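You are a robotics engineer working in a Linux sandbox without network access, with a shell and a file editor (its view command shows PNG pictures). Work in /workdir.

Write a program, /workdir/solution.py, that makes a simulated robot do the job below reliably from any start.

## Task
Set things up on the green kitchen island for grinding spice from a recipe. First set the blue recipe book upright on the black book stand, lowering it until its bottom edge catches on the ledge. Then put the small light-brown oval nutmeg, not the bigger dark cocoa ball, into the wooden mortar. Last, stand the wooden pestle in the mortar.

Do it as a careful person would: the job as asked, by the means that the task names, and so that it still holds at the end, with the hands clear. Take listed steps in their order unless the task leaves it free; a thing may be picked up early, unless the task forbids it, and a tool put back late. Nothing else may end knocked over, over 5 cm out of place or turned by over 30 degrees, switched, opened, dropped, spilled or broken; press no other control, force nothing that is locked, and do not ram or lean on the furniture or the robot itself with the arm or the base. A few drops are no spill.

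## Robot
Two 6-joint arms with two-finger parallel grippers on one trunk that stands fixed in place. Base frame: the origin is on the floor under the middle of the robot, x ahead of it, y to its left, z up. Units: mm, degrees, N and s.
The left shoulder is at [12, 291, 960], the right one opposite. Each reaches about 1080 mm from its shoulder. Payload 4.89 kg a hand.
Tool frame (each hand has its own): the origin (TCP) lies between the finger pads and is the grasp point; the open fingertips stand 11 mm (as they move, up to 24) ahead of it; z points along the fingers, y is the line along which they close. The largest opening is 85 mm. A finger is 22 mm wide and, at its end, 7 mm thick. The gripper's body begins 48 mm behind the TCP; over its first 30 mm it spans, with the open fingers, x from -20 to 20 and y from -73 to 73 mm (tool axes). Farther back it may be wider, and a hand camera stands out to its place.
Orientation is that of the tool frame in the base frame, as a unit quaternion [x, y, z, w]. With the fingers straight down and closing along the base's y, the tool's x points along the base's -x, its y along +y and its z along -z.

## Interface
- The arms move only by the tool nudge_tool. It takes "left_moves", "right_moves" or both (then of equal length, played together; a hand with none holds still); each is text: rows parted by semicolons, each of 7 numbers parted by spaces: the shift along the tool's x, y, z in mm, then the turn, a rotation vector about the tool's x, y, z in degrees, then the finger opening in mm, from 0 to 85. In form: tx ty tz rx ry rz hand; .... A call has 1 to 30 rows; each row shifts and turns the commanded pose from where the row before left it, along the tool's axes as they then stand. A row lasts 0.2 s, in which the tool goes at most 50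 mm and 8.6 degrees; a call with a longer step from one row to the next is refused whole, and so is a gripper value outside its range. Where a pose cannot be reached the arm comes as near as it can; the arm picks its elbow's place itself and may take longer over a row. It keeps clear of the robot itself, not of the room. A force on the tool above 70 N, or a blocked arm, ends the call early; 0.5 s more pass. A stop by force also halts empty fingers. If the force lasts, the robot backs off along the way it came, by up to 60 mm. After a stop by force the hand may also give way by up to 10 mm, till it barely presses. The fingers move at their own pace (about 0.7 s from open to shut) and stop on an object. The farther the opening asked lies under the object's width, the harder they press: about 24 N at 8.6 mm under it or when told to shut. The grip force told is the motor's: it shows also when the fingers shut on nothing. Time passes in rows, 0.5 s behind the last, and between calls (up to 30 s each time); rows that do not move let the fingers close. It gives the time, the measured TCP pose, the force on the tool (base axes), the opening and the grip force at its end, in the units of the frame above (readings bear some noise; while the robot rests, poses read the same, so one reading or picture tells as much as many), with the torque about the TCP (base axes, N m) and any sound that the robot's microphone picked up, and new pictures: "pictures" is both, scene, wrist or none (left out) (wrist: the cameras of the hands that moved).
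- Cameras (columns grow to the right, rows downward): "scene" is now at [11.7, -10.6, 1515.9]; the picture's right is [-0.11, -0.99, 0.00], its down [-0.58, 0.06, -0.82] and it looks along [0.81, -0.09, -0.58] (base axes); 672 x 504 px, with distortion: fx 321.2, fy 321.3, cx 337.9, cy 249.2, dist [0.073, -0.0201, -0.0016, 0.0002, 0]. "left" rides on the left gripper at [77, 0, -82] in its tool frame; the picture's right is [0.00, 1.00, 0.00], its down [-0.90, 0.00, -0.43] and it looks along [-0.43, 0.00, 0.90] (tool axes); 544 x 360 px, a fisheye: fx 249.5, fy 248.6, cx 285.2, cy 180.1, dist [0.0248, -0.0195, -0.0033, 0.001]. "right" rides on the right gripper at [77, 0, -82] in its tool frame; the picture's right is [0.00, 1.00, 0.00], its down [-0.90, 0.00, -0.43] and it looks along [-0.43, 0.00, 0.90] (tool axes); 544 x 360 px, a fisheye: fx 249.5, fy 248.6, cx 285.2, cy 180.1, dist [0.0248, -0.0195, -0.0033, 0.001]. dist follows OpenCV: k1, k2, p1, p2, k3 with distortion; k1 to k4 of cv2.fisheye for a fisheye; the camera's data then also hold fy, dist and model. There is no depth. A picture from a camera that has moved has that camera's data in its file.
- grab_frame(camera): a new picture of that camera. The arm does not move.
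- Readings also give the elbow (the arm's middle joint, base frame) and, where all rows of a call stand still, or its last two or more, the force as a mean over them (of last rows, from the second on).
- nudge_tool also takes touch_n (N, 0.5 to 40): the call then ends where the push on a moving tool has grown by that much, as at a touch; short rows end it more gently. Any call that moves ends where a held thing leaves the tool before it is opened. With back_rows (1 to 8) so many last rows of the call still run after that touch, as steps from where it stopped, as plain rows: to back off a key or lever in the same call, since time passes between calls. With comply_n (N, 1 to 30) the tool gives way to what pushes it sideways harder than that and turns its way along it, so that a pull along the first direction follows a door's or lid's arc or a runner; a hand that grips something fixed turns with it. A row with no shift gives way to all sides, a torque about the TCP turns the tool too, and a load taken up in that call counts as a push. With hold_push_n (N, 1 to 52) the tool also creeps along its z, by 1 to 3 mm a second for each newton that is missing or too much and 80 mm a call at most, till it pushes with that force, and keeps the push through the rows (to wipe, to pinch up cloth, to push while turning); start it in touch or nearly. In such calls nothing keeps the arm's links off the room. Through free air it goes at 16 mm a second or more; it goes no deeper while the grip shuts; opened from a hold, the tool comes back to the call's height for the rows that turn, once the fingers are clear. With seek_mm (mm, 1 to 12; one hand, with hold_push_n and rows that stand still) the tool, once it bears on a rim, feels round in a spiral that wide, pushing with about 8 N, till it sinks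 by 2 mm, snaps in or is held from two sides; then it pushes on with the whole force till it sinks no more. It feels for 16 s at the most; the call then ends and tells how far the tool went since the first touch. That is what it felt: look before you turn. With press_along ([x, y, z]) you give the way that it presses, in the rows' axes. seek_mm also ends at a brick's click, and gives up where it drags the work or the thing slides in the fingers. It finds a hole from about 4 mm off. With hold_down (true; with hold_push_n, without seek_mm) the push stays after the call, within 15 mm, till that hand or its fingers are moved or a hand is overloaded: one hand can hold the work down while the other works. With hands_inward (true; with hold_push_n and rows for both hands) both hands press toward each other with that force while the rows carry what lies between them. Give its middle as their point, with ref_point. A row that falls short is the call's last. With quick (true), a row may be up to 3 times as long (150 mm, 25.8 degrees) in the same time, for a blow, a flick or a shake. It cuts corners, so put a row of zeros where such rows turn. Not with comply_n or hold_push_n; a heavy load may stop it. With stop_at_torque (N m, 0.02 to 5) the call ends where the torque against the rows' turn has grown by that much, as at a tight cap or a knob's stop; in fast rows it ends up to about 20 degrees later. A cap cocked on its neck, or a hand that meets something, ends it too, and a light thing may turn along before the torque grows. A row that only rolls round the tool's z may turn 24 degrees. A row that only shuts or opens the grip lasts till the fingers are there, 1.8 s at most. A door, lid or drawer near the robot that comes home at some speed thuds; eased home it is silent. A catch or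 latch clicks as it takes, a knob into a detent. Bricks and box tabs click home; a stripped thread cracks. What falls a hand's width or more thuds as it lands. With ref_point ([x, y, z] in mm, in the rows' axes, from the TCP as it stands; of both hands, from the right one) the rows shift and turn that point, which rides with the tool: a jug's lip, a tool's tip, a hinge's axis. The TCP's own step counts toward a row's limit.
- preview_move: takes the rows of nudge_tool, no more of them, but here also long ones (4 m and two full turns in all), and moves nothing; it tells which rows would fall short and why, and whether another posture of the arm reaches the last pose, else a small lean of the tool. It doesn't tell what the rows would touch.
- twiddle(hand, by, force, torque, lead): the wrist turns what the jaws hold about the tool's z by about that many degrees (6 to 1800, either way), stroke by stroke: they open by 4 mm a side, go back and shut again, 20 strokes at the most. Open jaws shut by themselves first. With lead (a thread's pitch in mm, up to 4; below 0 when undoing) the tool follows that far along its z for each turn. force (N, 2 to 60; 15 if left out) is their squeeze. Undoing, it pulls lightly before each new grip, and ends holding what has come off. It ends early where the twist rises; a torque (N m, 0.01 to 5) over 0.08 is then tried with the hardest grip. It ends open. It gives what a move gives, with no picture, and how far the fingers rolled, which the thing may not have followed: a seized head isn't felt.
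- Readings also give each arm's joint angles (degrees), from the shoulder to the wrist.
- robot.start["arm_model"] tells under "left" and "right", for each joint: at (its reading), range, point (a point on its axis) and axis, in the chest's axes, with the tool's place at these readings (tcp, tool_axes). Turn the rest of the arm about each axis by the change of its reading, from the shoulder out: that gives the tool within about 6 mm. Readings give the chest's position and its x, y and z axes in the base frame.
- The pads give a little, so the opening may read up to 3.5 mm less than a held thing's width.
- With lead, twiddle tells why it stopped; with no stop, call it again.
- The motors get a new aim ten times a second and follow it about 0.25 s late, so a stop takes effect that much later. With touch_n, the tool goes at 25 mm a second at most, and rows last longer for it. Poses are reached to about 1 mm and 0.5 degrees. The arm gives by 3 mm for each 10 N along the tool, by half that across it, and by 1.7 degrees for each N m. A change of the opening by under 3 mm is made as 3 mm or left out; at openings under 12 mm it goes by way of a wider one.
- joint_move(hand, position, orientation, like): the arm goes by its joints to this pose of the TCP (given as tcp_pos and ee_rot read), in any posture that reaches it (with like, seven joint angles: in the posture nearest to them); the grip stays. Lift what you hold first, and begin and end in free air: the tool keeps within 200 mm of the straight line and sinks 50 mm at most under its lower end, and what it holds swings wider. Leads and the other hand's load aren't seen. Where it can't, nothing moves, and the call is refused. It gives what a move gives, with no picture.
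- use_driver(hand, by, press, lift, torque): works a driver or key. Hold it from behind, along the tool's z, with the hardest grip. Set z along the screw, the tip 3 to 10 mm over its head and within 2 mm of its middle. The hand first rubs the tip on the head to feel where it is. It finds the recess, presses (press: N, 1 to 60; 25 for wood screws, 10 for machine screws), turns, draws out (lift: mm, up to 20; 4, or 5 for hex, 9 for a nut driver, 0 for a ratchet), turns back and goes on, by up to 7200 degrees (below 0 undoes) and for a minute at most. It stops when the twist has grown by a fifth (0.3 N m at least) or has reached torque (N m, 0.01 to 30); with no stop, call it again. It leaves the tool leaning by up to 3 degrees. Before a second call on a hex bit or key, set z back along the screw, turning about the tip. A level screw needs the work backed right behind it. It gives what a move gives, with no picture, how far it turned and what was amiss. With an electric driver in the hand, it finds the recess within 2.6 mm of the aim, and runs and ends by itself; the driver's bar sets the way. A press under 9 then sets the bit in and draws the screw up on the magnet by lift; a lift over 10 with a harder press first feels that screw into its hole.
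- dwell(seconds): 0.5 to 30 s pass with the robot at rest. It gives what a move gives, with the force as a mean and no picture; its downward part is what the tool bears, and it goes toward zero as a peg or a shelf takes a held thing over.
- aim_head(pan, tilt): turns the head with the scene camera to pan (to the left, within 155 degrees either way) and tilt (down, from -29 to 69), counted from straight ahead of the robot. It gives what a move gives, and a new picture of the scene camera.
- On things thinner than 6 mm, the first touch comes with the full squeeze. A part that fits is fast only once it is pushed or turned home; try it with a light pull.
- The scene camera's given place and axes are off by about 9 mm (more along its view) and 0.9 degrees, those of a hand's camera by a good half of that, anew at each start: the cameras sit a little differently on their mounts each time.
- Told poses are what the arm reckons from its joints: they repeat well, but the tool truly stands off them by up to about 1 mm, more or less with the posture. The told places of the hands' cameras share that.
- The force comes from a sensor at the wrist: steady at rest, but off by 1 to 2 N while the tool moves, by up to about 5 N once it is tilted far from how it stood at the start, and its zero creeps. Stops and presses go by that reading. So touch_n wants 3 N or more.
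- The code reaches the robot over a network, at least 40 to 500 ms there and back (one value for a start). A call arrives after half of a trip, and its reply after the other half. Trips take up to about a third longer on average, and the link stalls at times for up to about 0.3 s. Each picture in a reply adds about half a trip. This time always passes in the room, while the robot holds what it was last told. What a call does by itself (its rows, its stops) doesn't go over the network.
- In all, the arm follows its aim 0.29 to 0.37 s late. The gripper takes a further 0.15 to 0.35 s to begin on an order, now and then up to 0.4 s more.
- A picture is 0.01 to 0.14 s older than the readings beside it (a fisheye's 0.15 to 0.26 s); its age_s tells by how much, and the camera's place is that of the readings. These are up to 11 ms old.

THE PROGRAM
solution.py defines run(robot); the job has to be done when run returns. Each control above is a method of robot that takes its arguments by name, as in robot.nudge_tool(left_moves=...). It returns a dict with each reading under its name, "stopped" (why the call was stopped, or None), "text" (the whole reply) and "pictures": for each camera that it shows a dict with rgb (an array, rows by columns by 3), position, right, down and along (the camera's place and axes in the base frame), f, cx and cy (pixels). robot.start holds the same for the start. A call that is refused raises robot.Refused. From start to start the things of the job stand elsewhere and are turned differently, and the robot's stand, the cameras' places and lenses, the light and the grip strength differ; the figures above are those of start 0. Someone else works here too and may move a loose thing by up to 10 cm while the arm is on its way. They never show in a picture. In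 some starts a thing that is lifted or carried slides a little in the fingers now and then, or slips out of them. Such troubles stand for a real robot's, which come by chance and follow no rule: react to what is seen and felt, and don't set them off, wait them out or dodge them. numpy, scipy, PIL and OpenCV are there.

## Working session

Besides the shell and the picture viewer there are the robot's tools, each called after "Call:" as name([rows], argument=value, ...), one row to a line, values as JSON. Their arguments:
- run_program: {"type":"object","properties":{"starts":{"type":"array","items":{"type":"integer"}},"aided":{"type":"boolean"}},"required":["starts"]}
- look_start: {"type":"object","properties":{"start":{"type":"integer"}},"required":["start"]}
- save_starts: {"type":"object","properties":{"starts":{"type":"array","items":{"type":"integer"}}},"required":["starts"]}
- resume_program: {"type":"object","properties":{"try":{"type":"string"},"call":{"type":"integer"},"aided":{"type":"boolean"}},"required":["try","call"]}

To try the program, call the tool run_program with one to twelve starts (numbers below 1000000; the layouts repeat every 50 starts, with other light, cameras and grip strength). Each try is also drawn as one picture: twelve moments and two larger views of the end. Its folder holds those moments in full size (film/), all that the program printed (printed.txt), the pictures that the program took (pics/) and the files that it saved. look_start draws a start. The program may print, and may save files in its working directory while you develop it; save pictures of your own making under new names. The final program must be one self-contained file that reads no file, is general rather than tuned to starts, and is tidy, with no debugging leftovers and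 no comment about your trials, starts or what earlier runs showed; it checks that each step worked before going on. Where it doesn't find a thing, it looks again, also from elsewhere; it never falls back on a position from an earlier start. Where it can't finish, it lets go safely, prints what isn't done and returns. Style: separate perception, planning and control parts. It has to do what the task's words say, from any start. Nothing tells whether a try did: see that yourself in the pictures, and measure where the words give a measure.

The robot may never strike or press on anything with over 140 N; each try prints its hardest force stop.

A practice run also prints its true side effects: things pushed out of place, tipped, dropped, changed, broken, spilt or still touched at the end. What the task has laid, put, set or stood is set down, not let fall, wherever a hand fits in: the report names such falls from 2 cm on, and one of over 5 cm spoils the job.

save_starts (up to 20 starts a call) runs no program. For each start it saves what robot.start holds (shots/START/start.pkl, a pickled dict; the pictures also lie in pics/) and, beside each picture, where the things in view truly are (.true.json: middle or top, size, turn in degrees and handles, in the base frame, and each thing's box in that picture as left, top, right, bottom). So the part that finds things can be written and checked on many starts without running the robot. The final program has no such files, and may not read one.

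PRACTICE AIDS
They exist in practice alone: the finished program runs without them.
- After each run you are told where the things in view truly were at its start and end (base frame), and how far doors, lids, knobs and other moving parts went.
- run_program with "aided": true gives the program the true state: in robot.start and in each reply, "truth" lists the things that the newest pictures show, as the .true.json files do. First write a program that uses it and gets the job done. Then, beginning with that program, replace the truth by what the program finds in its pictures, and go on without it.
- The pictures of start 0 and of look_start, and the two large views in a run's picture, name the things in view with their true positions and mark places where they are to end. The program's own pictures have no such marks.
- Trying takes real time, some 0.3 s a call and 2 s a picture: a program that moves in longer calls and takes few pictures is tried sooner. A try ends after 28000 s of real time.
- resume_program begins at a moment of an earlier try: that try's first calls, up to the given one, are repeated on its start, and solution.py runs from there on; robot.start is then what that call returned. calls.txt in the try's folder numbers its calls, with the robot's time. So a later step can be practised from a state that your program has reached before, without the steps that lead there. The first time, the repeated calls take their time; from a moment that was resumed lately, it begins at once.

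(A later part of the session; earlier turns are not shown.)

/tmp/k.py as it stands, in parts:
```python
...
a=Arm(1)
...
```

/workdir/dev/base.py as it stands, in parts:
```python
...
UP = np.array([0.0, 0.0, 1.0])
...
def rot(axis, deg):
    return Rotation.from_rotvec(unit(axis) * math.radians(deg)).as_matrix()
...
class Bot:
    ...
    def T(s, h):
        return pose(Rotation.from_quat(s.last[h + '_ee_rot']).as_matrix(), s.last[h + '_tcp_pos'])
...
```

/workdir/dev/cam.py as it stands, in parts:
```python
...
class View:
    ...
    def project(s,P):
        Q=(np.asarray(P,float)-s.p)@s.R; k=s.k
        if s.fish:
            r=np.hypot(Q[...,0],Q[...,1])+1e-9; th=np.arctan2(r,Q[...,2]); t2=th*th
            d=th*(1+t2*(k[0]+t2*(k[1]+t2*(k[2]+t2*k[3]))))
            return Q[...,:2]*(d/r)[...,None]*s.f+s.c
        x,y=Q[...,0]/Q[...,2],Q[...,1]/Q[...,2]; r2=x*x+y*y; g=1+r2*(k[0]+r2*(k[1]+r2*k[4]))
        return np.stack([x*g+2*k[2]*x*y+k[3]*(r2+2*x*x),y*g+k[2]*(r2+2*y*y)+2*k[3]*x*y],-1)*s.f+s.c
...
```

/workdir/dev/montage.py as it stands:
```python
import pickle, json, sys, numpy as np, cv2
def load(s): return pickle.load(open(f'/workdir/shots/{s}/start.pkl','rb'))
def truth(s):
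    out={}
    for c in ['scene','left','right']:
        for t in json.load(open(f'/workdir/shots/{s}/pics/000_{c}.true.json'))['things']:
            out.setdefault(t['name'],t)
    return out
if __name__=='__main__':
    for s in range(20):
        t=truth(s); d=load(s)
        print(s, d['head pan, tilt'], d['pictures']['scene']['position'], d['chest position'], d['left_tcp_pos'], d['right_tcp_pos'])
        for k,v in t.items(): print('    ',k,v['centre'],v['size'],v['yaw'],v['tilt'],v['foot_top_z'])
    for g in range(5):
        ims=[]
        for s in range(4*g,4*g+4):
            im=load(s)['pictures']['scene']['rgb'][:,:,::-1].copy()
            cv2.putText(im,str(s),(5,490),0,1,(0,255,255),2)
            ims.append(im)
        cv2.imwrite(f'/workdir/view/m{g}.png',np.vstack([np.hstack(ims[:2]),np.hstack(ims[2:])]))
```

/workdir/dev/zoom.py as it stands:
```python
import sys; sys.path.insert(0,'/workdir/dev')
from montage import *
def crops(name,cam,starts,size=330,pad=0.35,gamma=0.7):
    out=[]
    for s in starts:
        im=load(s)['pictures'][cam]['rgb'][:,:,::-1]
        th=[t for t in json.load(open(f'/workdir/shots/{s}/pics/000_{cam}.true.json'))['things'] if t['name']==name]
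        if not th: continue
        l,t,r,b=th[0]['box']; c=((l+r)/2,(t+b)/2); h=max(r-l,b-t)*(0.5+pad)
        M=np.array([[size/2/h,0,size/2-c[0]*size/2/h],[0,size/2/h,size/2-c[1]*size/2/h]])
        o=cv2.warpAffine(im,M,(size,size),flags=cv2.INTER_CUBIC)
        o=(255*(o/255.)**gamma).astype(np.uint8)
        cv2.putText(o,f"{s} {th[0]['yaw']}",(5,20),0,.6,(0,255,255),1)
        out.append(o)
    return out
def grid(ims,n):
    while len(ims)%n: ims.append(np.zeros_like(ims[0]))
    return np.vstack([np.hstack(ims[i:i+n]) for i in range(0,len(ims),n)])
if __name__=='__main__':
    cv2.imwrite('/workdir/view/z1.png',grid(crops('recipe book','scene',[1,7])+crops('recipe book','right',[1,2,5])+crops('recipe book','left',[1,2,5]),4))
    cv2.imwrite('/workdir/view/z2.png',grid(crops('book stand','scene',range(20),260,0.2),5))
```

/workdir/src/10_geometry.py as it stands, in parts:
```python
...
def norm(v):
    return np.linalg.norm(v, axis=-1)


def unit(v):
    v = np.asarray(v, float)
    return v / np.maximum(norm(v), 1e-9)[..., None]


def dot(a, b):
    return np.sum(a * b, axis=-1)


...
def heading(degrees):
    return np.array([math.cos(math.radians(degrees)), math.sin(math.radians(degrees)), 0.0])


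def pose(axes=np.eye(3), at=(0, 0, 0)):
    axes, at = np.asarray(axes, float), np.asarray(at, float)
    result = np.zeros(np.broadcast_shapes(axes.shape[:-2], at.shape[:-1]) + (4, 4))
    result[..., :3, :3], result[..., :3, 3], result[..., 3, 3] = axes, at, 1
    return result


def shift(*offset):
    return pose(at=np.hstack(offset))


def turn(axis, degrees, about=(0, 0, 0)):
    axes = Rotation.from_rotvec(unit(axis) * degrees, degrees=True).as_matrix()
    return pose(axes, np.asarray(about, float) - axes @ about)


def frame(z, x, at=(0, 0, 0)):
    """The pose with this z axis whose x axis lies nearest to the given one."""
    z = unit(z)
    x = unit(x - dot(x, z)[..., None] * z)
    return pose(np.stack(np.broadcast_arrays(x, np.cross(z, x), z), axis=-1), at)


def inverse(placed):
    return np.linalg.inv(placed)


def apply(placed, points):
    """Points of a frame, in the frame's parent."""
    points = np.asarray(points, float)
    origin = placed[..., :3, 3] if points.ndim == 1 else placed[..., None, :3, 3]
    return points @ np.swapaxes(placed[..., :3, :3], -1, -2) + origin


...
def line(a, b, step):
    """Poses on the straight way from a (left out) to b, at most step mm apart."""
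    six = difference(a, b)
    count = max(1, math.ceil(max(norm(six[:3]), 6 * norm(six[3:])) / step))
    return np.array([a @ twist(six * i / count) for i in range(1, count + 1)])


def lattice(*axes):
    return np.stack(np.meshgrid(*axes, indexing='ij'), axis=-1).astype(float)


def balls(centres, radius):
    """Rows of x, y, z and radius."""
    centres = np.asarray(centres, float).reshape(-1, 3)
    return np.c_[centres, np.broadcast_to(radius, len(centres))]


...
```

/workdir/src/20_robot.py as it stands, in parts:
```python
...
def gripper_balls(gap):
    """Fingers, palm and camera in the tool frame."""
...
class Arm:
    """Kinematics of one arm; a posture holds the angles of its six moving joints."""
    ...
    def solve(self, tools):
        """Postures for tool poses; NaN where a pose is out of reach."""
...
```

View /workdir/view/a.png

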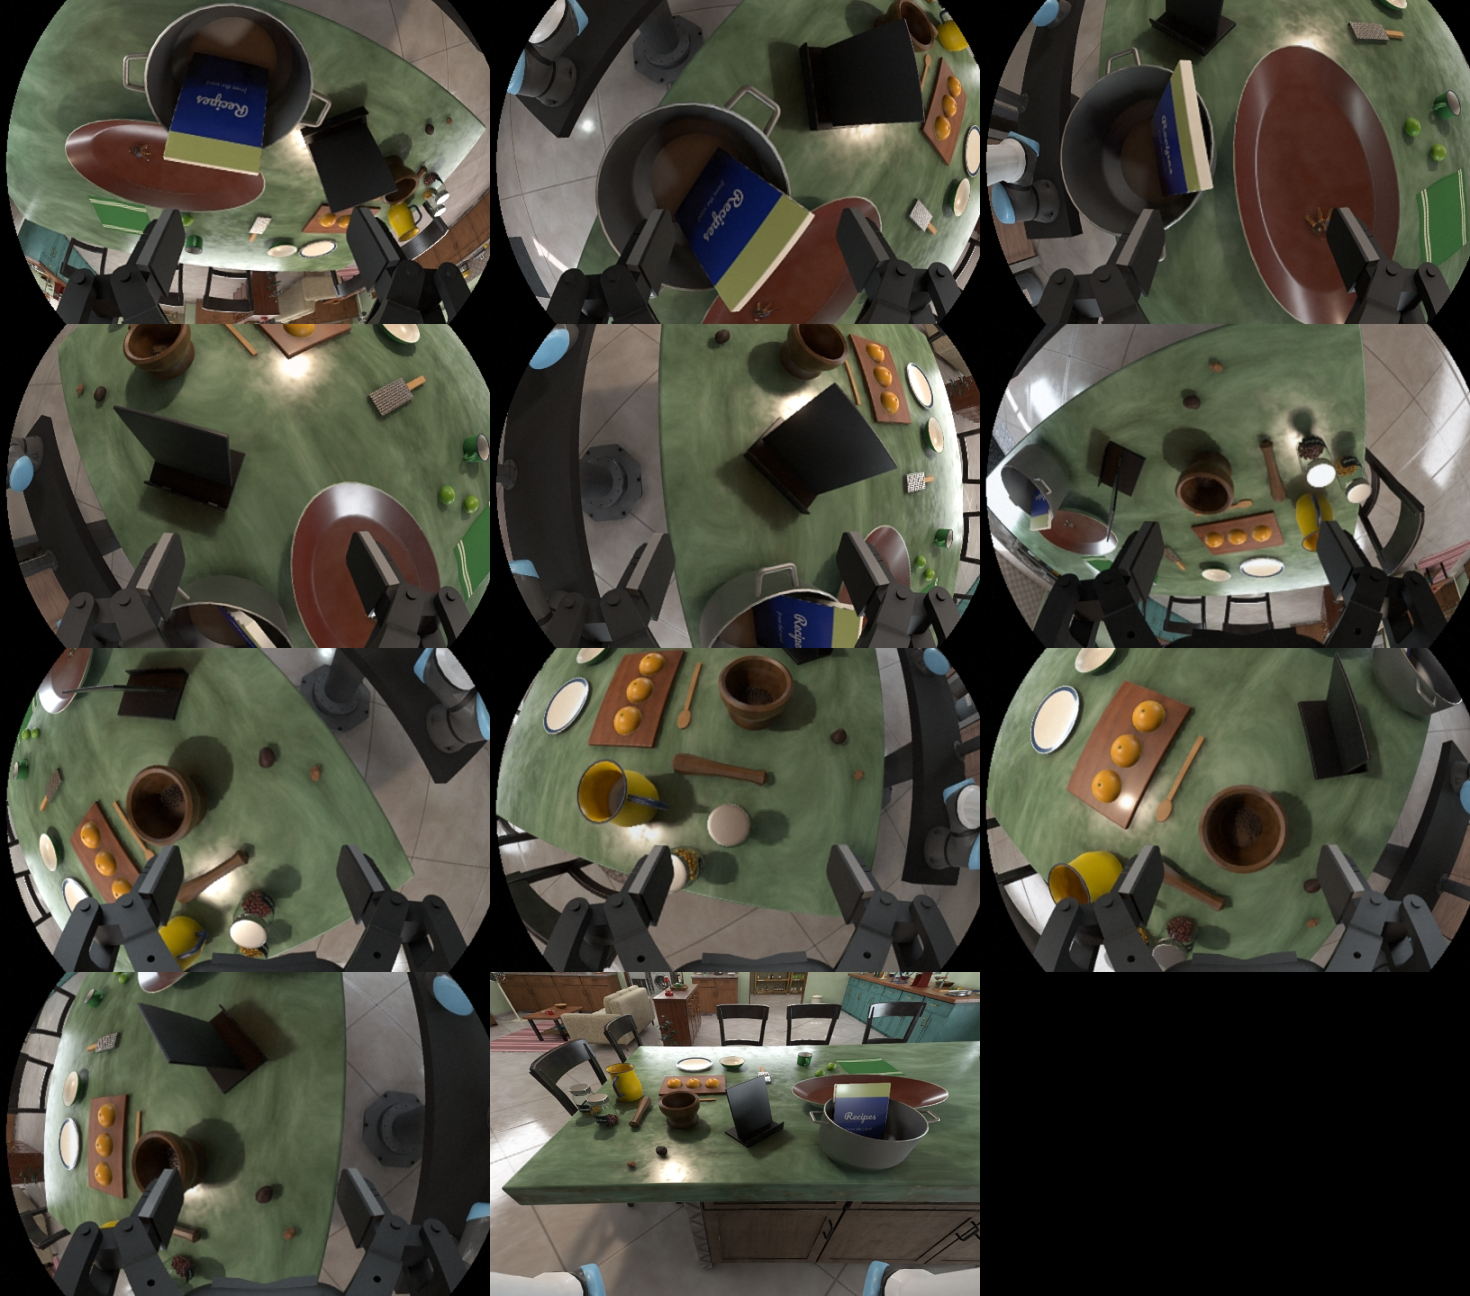

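Call:
run_program(starts=[12,13,14,15,16,17,18,19,20,21,23,24], aided=true)

```text
start 12: the program ran to its end; ended at 35 s after 24 calls; force stops 0; side effects: none; picture: runs/009_start12/film.png
truly, at the start (base frame, mm): recipe book middle [688.0, -340.0, 1048.0], turned -90.0 degrees; book stand middle [903.0, -6.0, 1041.0], turned -176.0 degrees; nutmeg middle [528.0, 136.0, 950.0], turned -108.0 degrees; wooden mortar middle [841.0, 293.0, 993.0], turned -92.0 degrees; pestle middle [859.0, 414.0, 961.0], turned -180.0 degrees
truly, at the end (base frame, mm): recipe book middle [688.0, -340.0, 1048.0], turned -90.0 degrees; book stand middle [903.0, -6.0, 1041.0], turned -176.0 degrees; nutmeg middle [528.0, 136.0, 950.0], turned -108.0 degrees; wooden mortar middle [841.0, 293.0, 993.0], turned -92.0 degrees; pestle middle [859.0, 414.0, 961.0], turned -180.0 degrees; soup pot middle [630.0, -340.0, 1020.0], turned 90.0 degrees
t 34.7

start 13: the program ran to its end; ended at 42 s after 24 calls; force stops 0; side effects: none; picture: runs/009_start13/film.png
truly, at the start (base frame, mm): recipe book middle [638.0, -390.0, 1048.0], turned -90.0 degrees; book stand middle [798.0, -31.0, 1041.0], turned -161.0 degrees; nutmeg middle [471.0, 115.0, 950.0], turned -125.0 degrees; wooden mortar middle [708.0, 149.0, 993.0], turned -99.0 degrees; pestle middle [809.0, 363.0, 961.0], turned -180.0 degrees
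truly, at the end (base frame, mm): recipe book middle [638.0, -390.0, 1048.0], turned -90.0 degrees; book stand middle [798.0, -31.0, 1041.0], turned -161.0 degrees; nutmeg middle [471.0, 115.0, 950.0], turned -125.0 degrees; wooden mortar middle [708.0, 149.0, 993.0], turned -99.0 degrees; pestle middle [809.0, 363.0, 961.0], turned -180.0 degrees; soup pot middle [580.0, -390.0, 1020.0], turned 90.0 degrees
t 41.6

start 14: the program ran to its end; ended at 47 s after 24 calls; force stops 0; side effects: none; picture: runs/009_start14/film.png
truly, at the start (base frame, mm): recipe book middle [588.0, -390.0, 1048.0], turned -90.0 degrees; book stand middle [822.0, -109.0, 1041.0], turned -155.0 degrees; nutmeg middle [502.0, 342.0, 950.0], turned 66.0 degrees; wooden mortar middle [704.0, 132.0, 993.0], turned -22.0 degrees; pestle middle [759.0, 364.0, 961.0], turned -180.0 degrees; cocoa ball middle [520.0, 230.0, 956.0], turned 90.0 degrees
truly, at the end (base frame, mm): recipe book middle [588.0, -390.0, 1048.0], turned -90.0 degrees; book stand middle [822.0, -109.0, 1041.0], turned -155.0 degrees; nutmeg middle [502.0, 342.0, 950.0], turned 66.0 degrees; wooden mortar middle [704.0, 132.0, 993.0], turned -22.0 degrees; pestle middle [759.0, 364.0, 961.0], turned -180.0 degrees; soup pot middle [530.0, -390.0, 1020.0], turned 90.0 degrees; lid middle [710.0, 470.0, 1052.0], turned -100.0 degrees
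t 46.2

start 15: the program ran to its end; ended at 35 s after 24 calls; force stops 0; side effects: none; picture: runs/009_start15/film.png
truly, at the start (base frame, mm): recipe book middle [588.0, -290.0, 1048.0], turned -90.0 degrees; book stand middle [828.0, 40.0, 1041.0], turned 172.0 degrees; nutmeg middle [579.0, 99.0, 950.0], turned -131.0 degrees; wooden mortar middle [669.0, 324.0, 993.0], turned -3.0 degrees; pestle middle [759.0, 464.0, 961.0], turned -180.0 degrees; soup pot middle [530.0, -290.0, 1020.0], turned 90.0 degrees
truly, at the end (base frame, mm): recipe book middle [588.0, -290.0, 1048.0], turned -90.0 degrees; book stand middle [828.0, 40.0, 1041.0], turned 172.0 degrees; nutmeg middle [579.0, 99.0, 950.0], turned -131.0 degrees; wooden mortar middle [669.0, 324.0, 993.0], turned -3.0 degrees; pestle middle [759.0, 464.0, 961.0], turned -180.0 degrees; soup pot middle [530.0, -290.0, 1020.0], turned 90.0 degrees; cocoa ball middle [520.0, 330.0, 956.0], turned 90.0 degrees; lid middle [710.0, 570.0, 1052.0], turned -100.0 degrees
t 34.9

start 16: the program ran to its end; ended at 42 s after 24 calls; force stops 0; side effects: none; picture: runs/009_start16/film.png
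truly, at the start (base frame, mm): recipe book middle [688.0, -340.0, 1048.0], turned -90.0 degrees; book stand middle [1010.0, -56.0, 1041.0], turned 93.0 degrees; nutmeg middle [499.0, 164.0, 950.0], turned 107.0 degrees; wooden mortar middle [801.0, -4.0, 993.0], turned -143.0 degrees; pestle middle [859.0, 413.0, 961.0], turned -180.0 degrees
truly, at the end (base frame, mm): recipe book middle [688.0, -340.0, 1048.0], turned -90.0 degrees; book stand middle [1010.0, -56.0, 1041.0], turned 93.0 degrees; nutmeg middle [499.0, 164.0, 950.0], turned 107.0 degrees; wooden mortar middle [801.0, -4.0, 993.0], turned -143.0 degrees; pestle middle [859.0, 413.0, 961.0], turned -180.0 degrees; soup pot middle [630.0, -340.0, 1020.0], turned 90.0 degrees
t 41.7

start 17: the program ran to its end; ended at 41 s after 24 calls; force stops 0; side effects: none; picture: runs/009_start17/film.png
truly, at the start (base frame, mm): recipe book middle [638.0, -290.0, 1048.0], turned -90.0 degrees; book stand middle [892.0, -2.0, 1041.0], turned -8.0 degrees; nutmeg middle [609.0, 10.0, 950.0], turned -57.0 degrees; wooden mortar middle [717.0, 198.0, 993.0], turned 67.0 degrees; pestle middle [809.0, 464.0, 961.0], turned -180.0 degrees
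truly, at the end (base frame, mm): recipe book middle [638.0, -290.0, 1048.0], turned -90.0 degrees; book stand middle [892.0, -2.0, 1041.0], turned -8.0 degrees; nutmeg middle [609.0, 10.0, 950.0], turned -57.0 degrees; wooden mortar middle [717.0, 198.0, 993.0], turned 67.0 degrees; pestle middle [809.0, 464.0, 961.0], turned -180.0 degrees; soup pot middle [580.0, -290.0, 1020.0], turned 90.0 degrees; cocoa ball middle [570.0, 330.0, 956.0], turned 90.0 degrees
t 40.4

start 18: the program ran to its end; ended at 34 s after 24 calls; force stops 0; side effects: none; picture: runs/009_start18/film.png
truly, at the start (base frame, mm): recipe book middle [588.0, -340.0, 1048.0], turned -90.0 degrees; book stand middle [762.0, -61.0, 1041.0], turned 73.0 degrees; nutmeg middle [462.0, 269.0, 950.0], turned 180.0 degrees; wooden mortar middle [704.0, 219.0, 993.0], turned 38.0 degrees; pestle middle [759.0, 413.0, 961.0], turned -180.0 degrees
truly, at the end (base frame, mm): recipe book middle [588.0, -340.0, 1048.0], turned -90.0 degrees; book stand middle [762.0, -61.0, 1041.0], turned 73.0 degrees; nutmeg middle [462.0, 269.0, 950.0], turned 180.0 degrees; wooden mortar middle [704.0, 219.0, 993.0], turned 38.0 degrees; pestle middle [759.0, 413.0, 961.0], turned -180.0 degrees; soup pot middle [530.0, -340.0, 1020.0], turned 90.0 degrees; lid middle [710.0, 520.0, 1052.0], turned -100.0 degrees; cocoa ball middle [520.0, 280.0, 956.0], turned 90.0 degrees
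t 33.5

start 19: the program ran to its end; ended at 45 s after 24 calls; force stops 0; side effects: none; picture: runs/009_start19/film.png
truly, at the start (base frame, mm): recipe book middle [588.0, -390.0, 1048.0], turned -90.0 degrees; book stand middle [808.0, -90.0, 1041.0], turned -105.0 degrees; nutmeg middle [412.0, 81.0, 950.0], turned -84.0 degrees; wooden mortar middle [661.0, 150.0, 993.0], turned 45.0 degrees; pestle middle [759.0, 364.0, 961.0], turned -180.0 degrees
truly, at the end (base frame, mm): recipe book middle [588.0, -390.0, 1048.0], turned -90.0 degrees; book stand middle [808.0, -90.0, 1041.0], turned -105.0 degrees; nutmeg middle [412.0, 81.0, 950.0], turned -84.0 degrees; wooden mortar middle [661.0, 150.0, 993.0], turned 45.0 degrees; pestle middle [759.0, 364.0, 961.0], turned -180.0 degrees; soup pot middle [530.0, -390.0, 1020.0], turned 90.0 degrees; lid middle [710.0, 470.0, 1052.0], turned -100.0 degrees
t 44.3

start 20: the program ran to its end; ended at 37 s after 24 calls; force stops 0; side effects: none; picture: runs/009_start20/film.png
truly, at the start (base frame, mm): recipe book middle [638.0, -290.0, 1048.0], turned -90.0 degrees; book stand middle [908.0, 15.0, 1041.0], turned 142.0 degrees; nutmeg middle [619.0, 423.0, 950.0], turned -157.0 degrees; wooden mortar middle [761.0, 232.0, 993.0], turned 70.0 degrees; pestle middle [809.0, 464.0, 961.0], turned -180.0 degrees
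truly, at the end (base frame, mm): recipe book middle [638.0, -290.0, 1048.0], turned -90.0 degrees; book stand middle [908.0, 15.0, 1041.0], turned 142.0 degrees; nutmeg middle [619.0, 423.0, 950.0], turned -157.0 degrees; wooden mortar middle [761.0, 232.0, 993.0], turned 70.0 degrees; pestle middle [809.0, 464.0, 961.0], turned -180.0 degrees; soup pot middle [580.0, -290.0, 1020.0], turned 90.0 degrees; cocoa ball middle [570.0, 330.0, 956.0], turned 90.0 degrees
t 36.4

start 21: the program ran to its end; ended at 38 s after 24 calls; force stops 0; side effects: none; picture: runs/009_start21/film.png
truly, at the start (base frame, mm): recipe book middle [638.0, -340.0, 1048.0], turned -90.0 degrees; book stand middle [772.0, -34.0, 1041.0], turned -112.0 degrees; nutmeg middle [639.0, 312.0, 950.0], turned 127.0 degrees; wooden mortar middle [803.0, 167.0, 993.0], turned 4.0 degrees; pestle middle [809.0, 413.0, 961.0], turned -180.0 degrees
truly, at the end (base frame, mm): recipe book middle [638.0, -340.0, 1048.0], turned -90.0 degrees; book stand middle [772.0, -34.0, 1041.0], turned -112.0 degrees; nutmeg middle [639.0, 312.0, 950.0], turned 127.0 degrees; wooden mortar middle [803.0, 167.0, 993.0], turned 4.0 degrees; pestle middle [809.0, 413.0, 961.0], turned -180.0 degrees; soup pot middle [580.0, -340.0, 1020.0], turned 90.0 degrees
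t 37.5

start 23: the program ran to its end; ended at 42 s after 24 calls; force stops 0; side effects: none; picture: runs/009_start23/film.png
truly, at the start (base frame, mm): recipe book middle [638.0, -340.0, 1048.0], turned -90.0 degrees; book stand middle [719.0, -53.0, 1041.0], turned 158.0 degrees; nutmeg middle [621.0, 214.0, 950.0], turned 28.0 degrees; wooden mortar middle [762.0, 250.0, 993.0], turned 87.0 degrees; pestle middle [809.0, 413.0, 961.0], turned -180.0 degrees
truly, at the end (base frame, mm): recipe book middle [638.0, -340.0, 1048.0], turned -90.0 degrees; book stand middle [719.0, -53.0, 1041.0], turned 158.0 degrees; nutmeg middle [621.0, 214.0, 950.0], turned 28.0 degrees; wooden mortar middle [762.0, 250.0, 993.0], turned 87.0 degrees; pestle middle [809.0, 413.0, 961.0], turned -180.0 degrees; soup pot middle [580.0, -340.0, 1020.0], turned 90.0 degrees
t 41.6

start 24: the program ran to its end; ended at 39 s after 24 calls; force stops 0; side effects: none; picture: runs/009_start24/film.png
truly, at the start (base frame, mm): recipe book middle [638.0, -390.0, 1048.0], turned -90.0 degrees; book stand middle [852.0, -102.0, 1041.0], turned -46.0 degrees; nutmeg middle [477.0, 32.0, 950.0], turned -54.0 degrees; wooden mortar middle [758.0, 113.0, 993.0], turned -27.0 degrees; pestle middle [809.0, 364.0, 961.0], turned -180.0 degrees
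truly, at the end (base frame, mm): recipe book middle [638.0, -390.0, 1048.0], turned -90.0 degrees; book stand middle [852.0, -102.0, 1041.0], turned -46.0 degrees; nutmeg middle [477.0, 32.0, 950.0], turned -54.0 degrees; wooden mortar middle [758.0, 113.0, 993.0], turned -27.0 degrees; pestle middle [809.0, 364.0, 961.0], turned -180.0 degrees; soup pot middle [580.0, -390.0, 1020.0], turned 90.0 degrees
t 38.7
```

```bash
cd /workdir && python3 - <<'E'
import sys,glob; sys.path.insert(0,'dev')
from zoom import *
ims=[]
for d in sorted(glob.glob('runs/008_*'))[:12]:
    sh=pickle.load(open(d+'/shots.pkl','rb'))
    for c in ('left',):
        A=np.array([p['rgb'] for p in sh if p['cam']==c]).astype(np.float32)
        m=A.mean(0)[170:]
        ims.append(cv2.resize((255*(m[:,:,::-1]/255)**.7).astype(np.uint8),None,fx=.9,fy=.9,interpolation=cv2.INTER_AREA))
cv2.imwrite('view/a.png',grid(ims,3))
E
```

```text
(no output)
```

View /workdir/view/a.png

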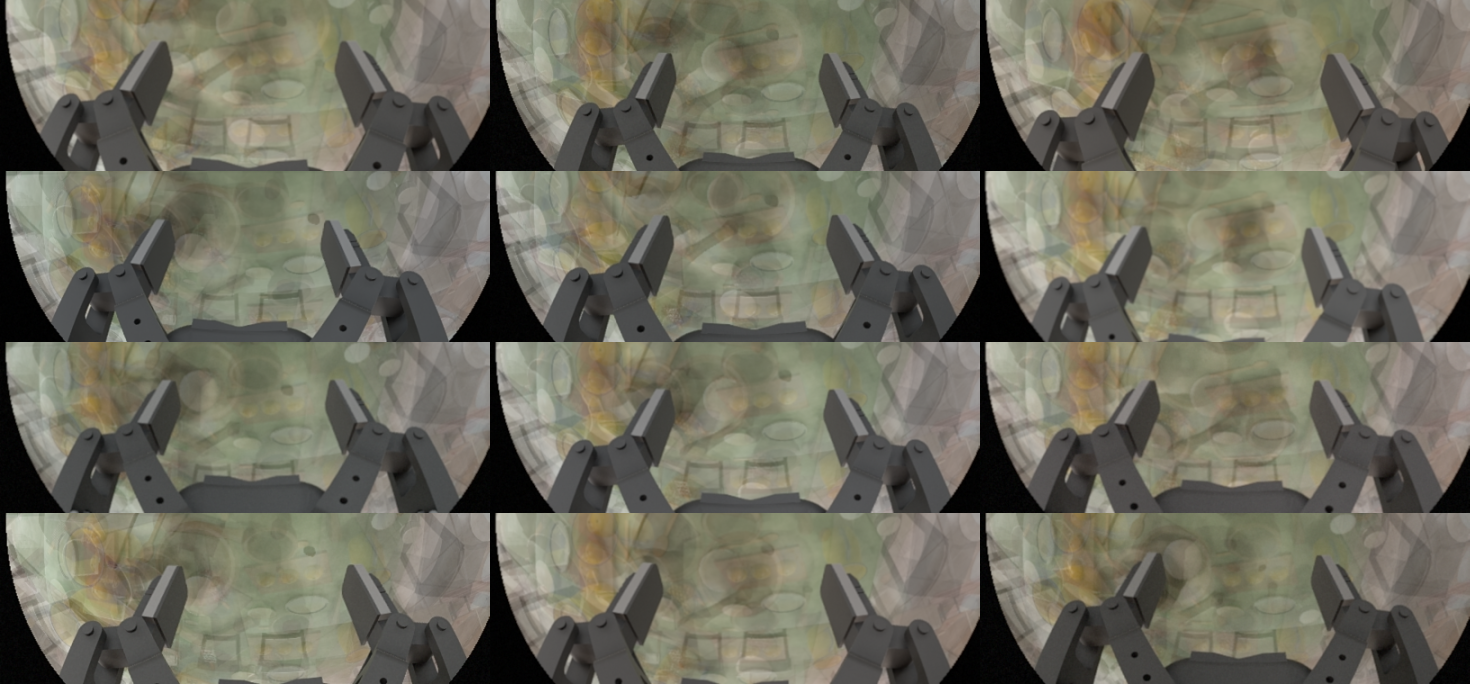

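```bash
cd /workdir && cat > dev/col.py <<'E'
import sys,glob; sys.path.insert(0,'/workdir/dev')
from cam import *
def app(T,P): return np.asarray(P,float)@T[:3,:3].T+T[:3,3]
rng=np.random.default_rng(0)
cols={'table':(0,200,0),'stand':(255,255,255),'mortar':(0,100,255),'pestle':(0,200,255),'nutmeg':(255,0,255),'cocoa':(0,0,255),'blue':(255,100,0),'band':(255,255,0),'pot':(150,150,150)}
A=np.zeros((700,700,3),np.uint8); B=A.copy(); stat={k:[] for k in cols}
for d in sorted(glob.glob('runs/00[89]_*')):
    sh=pickle.load(open(d+'/shots.pkl','rb')); tr=sh[-1]['truth']; row=[]
    bk=np.array(tr['recipe book']['centre']); BT=pose(rot(UP,-90)@rot([1,0,0],-30),bk); st=tr['book stand']; ST=pose(rot(UP,st['yaw']),[*st['centre'][:2],940])
    u=lambda lo,hi,n=12: rng.uniform(lo,hi,(n,3))
    P={'stand':np.vstack([app(ST@pose(rot([1,0,0],-18),[0,-12,8]),u([-65,2,20],[65,2,180])),app(ST,u([-70,-40,4],[70,40,4]))]),
       'mortar':tr['wooden mortar']['centre']+u([-35,-35,-30],[35,35,40]),'pestle':tr['pestle']['centre']+u([-70,-3,0],[80,3,3]),
       'nutmeg':tr['nutmeg']['centre']+u([-2]*3,[2]*3,4),'cocoa':[bk[0]-68,bk[1]+620,956]+u([-5]*3,[5]*3,4),
       'blue':app(BT,u([-70,-8,35],[70,-8,60])),'band':app(BT,u([-70,-8,78],[70,-8,105])),'pot':[bk[0]-58,bk[1],1020]+u([-70,-70,-40],[0,70,60]),
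       'table':u([bk[0]-200,-150,940],[bk[0]-120,350,940],30)}
    for i,p in enumerate(sh[3:]):
        v=View(p); L=np.log(cv2.GaussianBlur(p['rgb'].astype(np.float32),(0,0),1)+8); F=np.dstack([L[...,0]-L[...,1],L[...,2]-L[...,1],L[...,1]])
        g=v.project(u([450,-500,940],[1000,500,940],3000)).astype(int); g=g[(g>0).all(1)&(g[:,0]<544)&(g[:,1]<(200 if v.fish else 500))]; f=F[g[:,1],g[:,0]]
        t=np.median(f[(f[:,0]<0)&(f[:,1]<-.1)&(f[:,2]>3.5)],0); row.append(t)
        for k,Q in P.items():
            if k in('blue','band') and i not in(0,1,10): continue
            if k=='pot' and i not in (0,1,2,10): continue
            if k in('pestle','nutmeg','cocoa','mortar') and i not in(6,7,8): continue
            g=v.project(Q).astype(int); g=g[(g>0).all(1)&(g[:,0]<500)&(g[:,0]>60)&(g[:,1]<(200 if v.fish else 500))]
            for f in F[g[:,1],g[:,0]]-t:
                stat[k].append(f)
                cv2.circle(A,(int(200+f[0]*400),int(400-f[1]*250)),1 if k in('nutmeg','cocoa') else 0,cols[k],-1); cv2.circle(B,(int(200+f[0]*400),int(200-f[2]*200)),1 if k in('nutmeg','cocoa') else 0,cols[k],-1)
    row=np.array(row)
    if len(sys.argv)>1: print(d[-7:],row[:5].mean(0).round(2),row[:5].std(0).round(2),row[5:10].mean(0).round(2),row[5:10].std(0).round(2),row[10].round(2))
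for k in stat: print(k,np.percentile(stat[k],[5,50,95],axis=0).T.round(2).tolist())
for im in (A,B):
    for x in np.arange(-.4,1.3,.2): cv2.line(im,(int(200+x*400),690),(int(200+x*400),700),(255,255,255))
cv2.imwrite('view/a.png',np.hstack([A,B]))
E
python3 dev/col.py 1 | awk 'NR%2==1 || NR>24'
```

```text
_start0 [-0.08 -0.3   4.68] [0.01 0.01 0.05] [-0.08 -0.32  4.63] [0.   0.01 0.05] [-0.05 -0.32  4.64]
start10 [-0.08 -0.3   4.62] [0.01 0.01 0.07] [-0.06 -0.32  4.62] [0.   0.   0.05] [-0.08 -0.27  4.66]
_start2 [-0.09 -0.3   4.65] [0.01 0.01 0.08] [-0.11 -0.29  4.59] [0.   0.01 0.05] [-0.09 -0.27  4.66]
_start4 [-0.11 -0.28  4.61] [0.01 0.01 0.05] [-0.11 -0.31  4.59] [0.01 0.01 0.06] [-0.08 -0.28  4.62]
_start6 [-0.07 -0.28  4.72] [0.01 0.01 0.05] [-0.07 -0.3   4.67] [0.   0.01 0.05] [-0.09 -0.25  4.67]
_start8 [-0.09 -0.3   4.63] [0.01 0.01 0.07] [-0.07 -0.3   4.67] [0.   0.   0.03] [-0.08 -0.27  4.77]
start12 [-0.17 -0.24  4.58] [0.01 0.01 0.05] [-0.02 -0.35  4.63] [0.   0.   0.05] [-0.1  -0.25  4.56]
start14 [-0.08 -0.3   4.67] [0.01 0.01 0.07] [-0.09 -0.29  4.61] [0.   0.01 0.05] [-0.08 -0.28  4.69]
start16 [-0.11 -0.28  4.69] [0.01 0.01 0.05] [-0.1  -0.31  4.67] [0.01 0.01 0.04] [-0.07 -0.28  4.63]
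start18 [-0.07 -0.3   4.6 ] [0.01 0.01 0.04] [-0.08 -0.33  4.55] [0.   0.01 0.04] [-0.09 -0.29  4.78]
start20 [-0.09 -0.28  4.63] [0.01 0.01 0.09] [-0.11 -0.29  4.52] [0.01 0.01 0.07] [-0.1  -0.27  4.61]
start23 [-0.07 -0.31  4.77] [0.01 0.01 0.04] [-0.08 -0.3   4.62] [0.   0.01 0.03] [-0.09 -0.24  4.7 ]
table [[-0.04, -0.01, 0.1], [-0.03, 0.0, 0.14], [-0.18, 0.02, 0.25]]
stand [[0.01, 0.12, 0.32], [0.04, 0.19, 0.29], [-2.13, -1.25, -0.27]]
mortar [[0.32, 0.45, 0.65], [-0.28, 0.0, 0.18], [-2.3, -1.19, -0.46]]
pestle [[0.36, 0.45, 0.49], [-0.16, -0.05, 0.06], [-0.52, -0.43, -0.3]]
nutmeg [[0.21, 0.42, 0.46], [-0.12, -0.06, -0.03], [-0.6, -0.29, -0.15]]
cocoa [[0.32, 0.37, 0.42], [0.1, 0.15, 0.19], [-1.03, -0.82, -0.58]]
blue [[-0.41, -0.17, 0.05], [0.36, 1.06, 1.25], [-1.26, -1.01, 0.26]]
band [[0.04, 0.08, 0.09], [-0.26, -0.23, 0.19], [0.13, 0.21, 0.78]]
pot [[0.01, 0.26, 0.46], [-0.09, 0.17, 0.76], [-2.02, -1.1, -0.39]]
```

View /workdir/view/a.png

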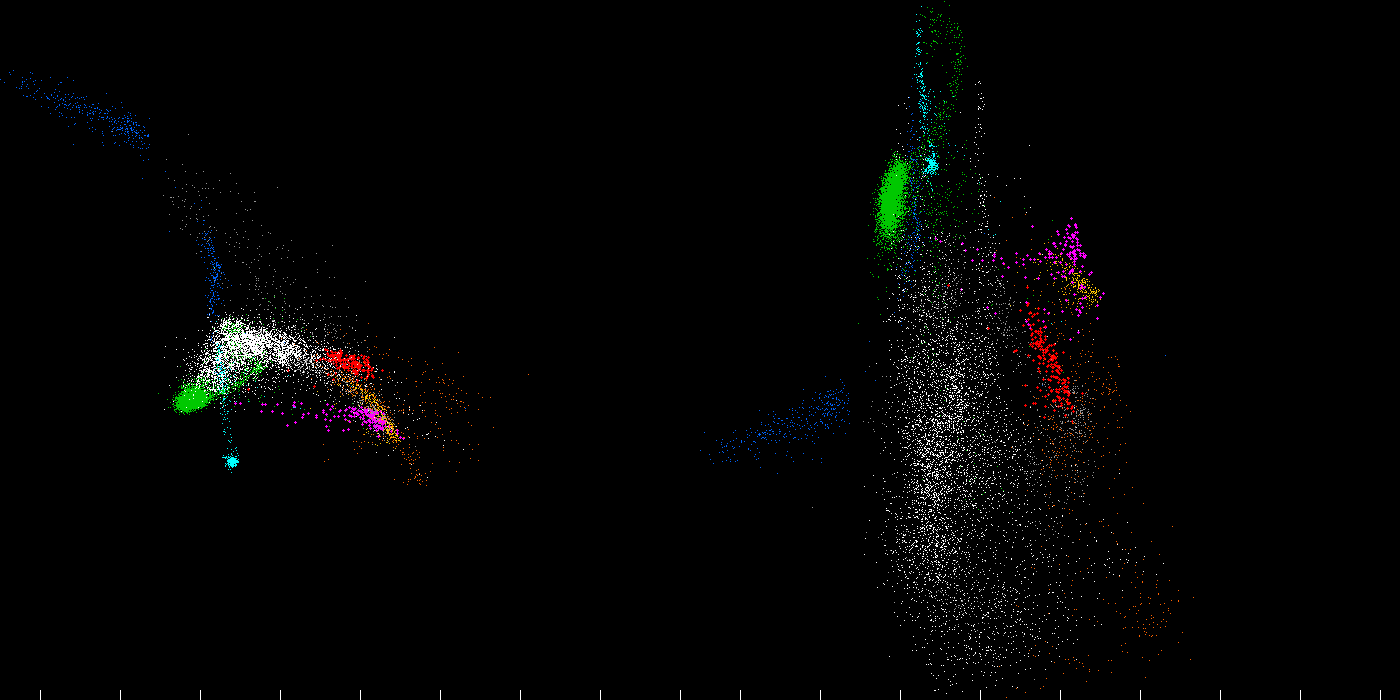

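```bash
cd /workdir && cat > src/30_shapes.py <<'E'
# =============================================================================
# Models of the things
# =============================================================================

class Solid:
    """A convex piece of one colour, with points spread along its edges."""

    def __init__(self, corners, colour, spacing):
        hull = ConvexHull(corners)
        self.colour = colour
        self.planes = np.unique(hull.equations.round(5), axis=0)
        samples = []
        for face, neighbours in enumerate(hull.neighbors):
            for k, other in enumerate(neighbours):
                one, two = hull.equations[[face, other], :3]
                if other > face and one @ two < 0.9999:
                    a, b = corners[np.delete(hull.simplices[face], k)]
                    count = max(1, round(norm(b - a) / spacing))
                    samples += [(a + (b - a) * (i + 0.5) / count, unit(b - a), one, two) for i in range(count)]
        self.samples = np.array(samples)

    def depth(self, eye, rays):
        """How far along each ray from the eye the piece begins."""
        closing = rays @ self.planes[:, :3].T + 1e-12
        crossing = -(self.planes[:, :3] @ eye + self.planes[:, 3]) / closing
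        enter = np.where(closing < 0, crossing, -np.inf).max(axis=1)
        leave = np.where(closing > 0, crossing, np.inf).min(axis=1)
        return np.where((enter < leave) & (leave > 0), enter, np.inf)


class Shape:
    """Convex pieces that give a thing's outline; subclasses add distances and a cover of balls."""

    def __init__(self, solids):
        self.solids = solids
        self.colours = np.array([solid.colour for solid in solids] + [''])
        self.samples = np.vstack([solid.samples for solid in solids])
        self.owners = np.concatenate([[solid.colour] * len(solid.samples) for solid in solids])
        self.low, self.high = self.samples[:, 0].min(axis=0), self.samples[:, 0].max(axis=0)
        self.middle, self.radius = (self.low + self.high) / 2, norm(self.high - self.low) / 2

    def colour_along(self, eye, points):
        depths = np.array([solid.depth(eye, points - eye) for solid in self.solids])
        return self.colours[np.where(np.isfinite(depths).any(axis=0), depths.argmin(axis=0), -1)]

    def outline(self, eye, width):
        """Edge points that part two colours as seen from the eye, their outward ways and inner colours."""
        points, along, one, two = np.moveaxis(self.samples, 1, 0)
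        rays = points - eye
        rim = dot(rays, one) * dot(rays, two) < 0
        points, colours = points[rim], self.owners[rim]
        outward = unit(np.cross(along[rim], rays[rim]))
        outward *= np.sign(dot(outward, (one + two)[rim]))[:, None]
        aside = outward * width * norm(rays[rim])[:, None]
        inner, outer = np.split(self.colour_along(eye, np.vstack([points - aside, points + aside / 4])), 2)
        keep = (inner == colours) & (outer != colours)
        return points[keep], outward[keep], colours[keep]


class Boxes(Shape):
    """A thing made of boxes, each given as (colour, low corner, high corner, pose)."""

    def __init__(self, *boxes):
        self.boxes = [(inverse(placed @ shift(np.add(low, high) / 2)), np.subtract(high, low) / 2)
                      for _, low, high, placed in boxes]
        super().__init__([Solid(apply(placed, list(itertools.product(*zip(low, high)))), colour, 8)
                          for colour, low, high, placed in boxes])

    def distance(self, points):
        beyond = np.array([abs(apply(back, points)) - half for back, half in self.boxes])
        return (norm(np.maximum(beyond, 0)) + np.minimum(beyond.max(axis=-1), 0)).min(axis=0)


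class Turned(Shape):
    """A thing that is round about its z axis; profiles are lists of (z, radius)."""

    MARGIN = 100

    def __init__(self, colour, outside, hollow=(), facets=24):
        circle = np.array([heading(360 * i / facets) for i in range(facets)])
        rings = [circle * radius + Z * z for z, radius in outside]
        super().__init__([Solid(np.vstack(pair), colour, 8) for pair in zip(rings, rings[1:])])
        self.outside = np.array(outside, float)
        self.first = outside[0][0] - self.MARGIN
        size = np.ptp(np.vstack([self.outside, (0, 0)]), axis=0).astype(int) + 2 * self.MARGIN
        z, radius = np.indices(size) + np.array([self.first, 0])[:, None, None]
        solid = radius <= np.interp(z, *self.outside.T, left=-1, right=-1)
        if hollow:
            solid &= radius > np.interp(z, *np.transpose(hollow), left=-1)
        self.field = ndimage.distance_transform_edt(~solid) - ndimage.distance_transform_edt(solid) + solid

    def distance(self, points):
        index = np.stack([points[..., 2] - self.first, norm(points[..., :2])])
        return ndimage.map_coordinates(self.field, index, order=1, mode='nearest')


BOOK_HALF = np.array([80.0, 8.0, 115.0])
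BOOK = Boxes(('blue', (-80, -8, -115), (80, -7.6, 69), pose()),
             ('band', (-80, -8, 69), (80, -7.6, 115), pose()),
             ('blue', (-80, 7.6, -115), (80, 8, 115), pose()),
             ('paper', (-80, -7.6, -115), (80, 7.6, 115), pose()))

LEDGE_TOP, LIP_FACE = 8.0, -55.0
STAND = Boxes(('black', (-90, -60, 0), (90, 60, LEDGE_TOP), pose()),
              ('black', (-90, -60, 0), (90, LIP_FACE, 24), pose()),
              ('black', (-85, 0, 0), (85, 4, 202), shift(0, -12.2, LEDGE_TOP) @ turn(X, -18)))

MORTAR_FLOOR, MORTAR_RIM = 34.0, 105.0
MORTAR = Turned('wood', [(0, 59), (8, 61), (18, 60), (28, 46), (36, 46), (48, 59), (62, 66), (78, 71), (MORTAR_RIM, 72)],
                hollow=[(MORTAR_FLOOR - 2, 38), (48, 47), (70, 56), (MORTAR_RIM, 59)])

PESTLE = Turned('wood', [(-100, 14), (-90, 22), (-48, 20), (3, 13.6), (68, 12.6), (91, 17), (100, 6)], facets=12)

NUTMEG = Turned('tan', [(-14.5, 2), (-12, 6), (-7, 9), (0, 10.3), (7, 9), (12, 6), (14.5, 2)], facets=12)

POT = Turned('steel', [(0, 112), (160, 126)], hollow=[(4, 109), (160, 122)], facets=48)


E
cat > src/40_views.py <<'E'
# =============================================================================
# Perception: pictures
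# =============================================================================

def ramp(value, zero, one):
    return np.clip((value - zero) / (one - zero), 0, 1)


def pick(image, pixels):
    """Interpolated values of an image at pixels; zero outside it."""
    flat = pixels.reshape(-1, 2).astype(np.float32)
    rows = np.pad(flat, ((0, -len(flat) % 256 + 256), (0, 0))).reshape(-1, 256, 2)
    values = cv2.remap(image, rows, None, cv2.INTER_LINEAR).reshape((-1,) + image.shape[2:])
    return values[:len(flat)].reshape(pixels.shape[:-1] + image.shape[2:])


class Camera:
    """What belongs to one camera: its lens, the error of its mount and the table's colour in it."""

    def __init__(self, picture):
        self.fisheye = picture['model'] == 'fisheye'
        self.focal = np.array([picture['f'], picture['fy']])
        self.centre = np.array([picture['cx'], picture['cy']])
        self.distortion = np.array(picture['dist'])
        self.correction = pose()
        self.table_colour = None

    def project(self, points):
        k, depth = self.distortion, points[..., 2]
        if self.fisheye:
            radius = norm(points[..., :2]) + 1e-9
            slant = np.minimum(np.arctan2(radius, depth), 1.5)
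            bent = slant * np.polyval([*k[3::-1], 1], slant ** 2)
            return points[..., :2] * (bent / radius)[..., None] * self.focal + self.centre
        x, y = np.clip(np.moveaxis(points[..., :2], -1, 0) / np.maximum(depth, 1e-3), -1.5, 1.5)
        r2 = x * x + y * y
        gain = 1 + r2 * (k[0] + r2 * (k[1] + r2 * k[4]))
        bent = [x * gain + 2 * k[2] * x * y + k[3] * (r2 + 2 * x * x),
                y * gain + 2 * k[3] * x * y + k[2] * (r2 + 2 * y * y)]
        return np.stack(bent, axis=-1) * self.focal + self.centre


class View:
    """One picture, with the robot's body as it stood when the picture was taken."""

    def __init__(self, picture, camera, body):
        self.camera, self.body = camera, body
        self.rgb = picture['rgb'].astype(np.float32)
        self.told = frame(picture['along'], np.array(picture['right'], float), picture['position'])
        self.smooth = cv2.GaussianBlur(np.sqrt(self.rgb), (0, 0), 0.7)
        logs = np.log(cv2.GaussianBlur(self.rgb, (0, 0), 0.9) + 8)
        self.tints = np.dstack([logs[..., 0] - logs[..., 1], logs[..., 2] - logs[..., 1], logs[..., 1]])
        self.inside = np.zeros(self.rgb.shape[:2], np.float32)
        self.inside[3:-3, 3:-3] = 1
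        if camera.fisheye:
            self.inside *= norm(lattice(*map(range, self.inside.shape)) - camera.centre[::-1]) < 262
        self._colours = None

    @property
    def placed(self):
        return self.told @ self.camera.correction

    @property
    def eye(self):
        return self.placed[:3, 3]

    def project(self, points):
        return self.camera.project(apply(inverse(self.placed), points))

    def colour(self, name):
        """For each pixel, from 0 to 1, how well it shows the named colour."""
        if self._colours is None:
            red, blue, light = np.moveaxis(self.tints - self.camera.table_colour, -1, 0)
            shade = ramp(light, -0.3, -1.3)
            table = ramp(np.hypot(red - 0.03 * shade, blue - 0.05 * shade), 0.12, 0.07) * ramp(light, -1.6, -1.2)
            wood = ramp(red, 0.17, 0.33) * ramp(blue, 0.4, 0.25)
            grey = (1 - table) * ramp(red, 0.42, 0.3) * ramp(blue, 0.55, 0.4) * ramp(blue, -0.1, 0)
            self._colours = {
                'table': table,
                'wood': wood,
                'tan': wood * ramp(blue, 0.12, 0.04),
                'blue': ramp(blue - red, 0.3, 0.5),
                'band': ramp(blue, -0.08, -0.17) * ramp(red, 0.3, 0.2),
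                'paper': grey * ramp(light, -0.2, 0.3),
                'black': grey * ramp(light, 0.0, -0.6),
                'steel': grey * ramp(light, 0.7, 0.4)}
        return self._colours[name]

    def open_part(self):
        """The pixels that the robot's body does not cover."""
        free = self.inside.copy()
        local = apply(inverse(self.placed), self.body[:, :3])
        for centre, radius in zip(local, self.body[:, 3]):
            if centre[2] > radius:
                ring = apply(frame(centre, X + Y, centre), [heading(a) * (radius + 2) for a in range(0, 360, 45)])
                cv2.fillConvexPoly(free, self.camera.project(ring).round().astype(np.int32), 0)
        return free


E
cat > dev/load.py <<'E'
import sys,glob,pickle,time; sys.path.insert(0,'/workdir/dev')
import types
for f in sorted(glob.glob('/workdir/src/[1-9]*.py')): exec(compile(open(f).read(),f,'exec'))
from zoom import grid
ARMS={'left':Arm(1),'right':Arm(-1)}
def dirs(pat='00[89]'): return sorted(glob.glob(f'/workdir/runs/{pat}_*'),key=lambda d:int(d.split('start')[1]))
def survey(d):
    sh=pickle.load(open(d+'/shots.pkl','rb')); cams={}; V=[]
    for p in sh:
        c=cams.setdefault(p['cam'],Camera(p))
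        v=View(p,c,np.vstack([a.balls(a.solve(p['tool'][h]),gripper_balls(85)) for h,a in ARMS.items()])); v.cam=p['cam']; v.tool=p['tool'].get(p['cam']); V.append(v)
    tr=sh[-1]['truth']; T={}
    bk=np.array(tr['recipe book']['centre']); T['book']=shift(bk)@turn(Z,-90)@turn(X,-30); T['pot']=shift(bk[0]-58,bk[1],940)
    st=tr['book stand']; T['stand']=shift(st['centre'][:2],940)@turn(Z,st['yaw']); T['mortar']=shift(tr['wooden mortar']['centre'][:2],940)
    T['pestle']=frame(-X,Z,tr['pestle']['centre']); T['nutmeg']=frame(heading(tr['nutmeg']['yaw']),Z,tr['nutmeg']['centre'])
    return V,cams,T
E
cat > dev/t1.py <<'E'
from load import *
t=time.time()
ims=[]
for d,idx in ((dirs()[2],(3,6,9)),(dirs()[15],(4,12,13))):
    V,cams,T=survey(d)
    for n,c in cams.items():
        f=np.vstack([pick(v.tints,v.project(lattice(range(450,1000,20),range(-500,500,20),[940]).reshape(-1,3))) for v in V if v.cam==n])
        c.table_colour=np.median(f[(f[:,1]<-.1)&(f[:,0]<.1)&(f[:,2]>3.5)],0).astype(np.float32)
    for i in idx:
        v=V[i]; o=np.zeros(v.rgb.shape)
        for k,c in dict(table=(0,110,0),wood=(0,60,200),tan=(0,120,50),blue=(255,0,0),band=(0,255,255),paper=(255,255,255),black=(160,0,160)).items(): o+=v.colour(k)[...,None]*c
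        o=o*(.4+.6*v.open_part()[...,None])
        ims+=[cv2.resize(v.rgb[...,::-1].astype(np.uint8),(408,270)),cv2.resize(o.clip(0,255).astype(np.uint8),(408,270))]
cv2.imwrite('/workdir/view/a.png',grid(ims,4)); print(time.time()-t)
E
cd dev && python3 t1.py
```

```text
0.8698575496673584
```

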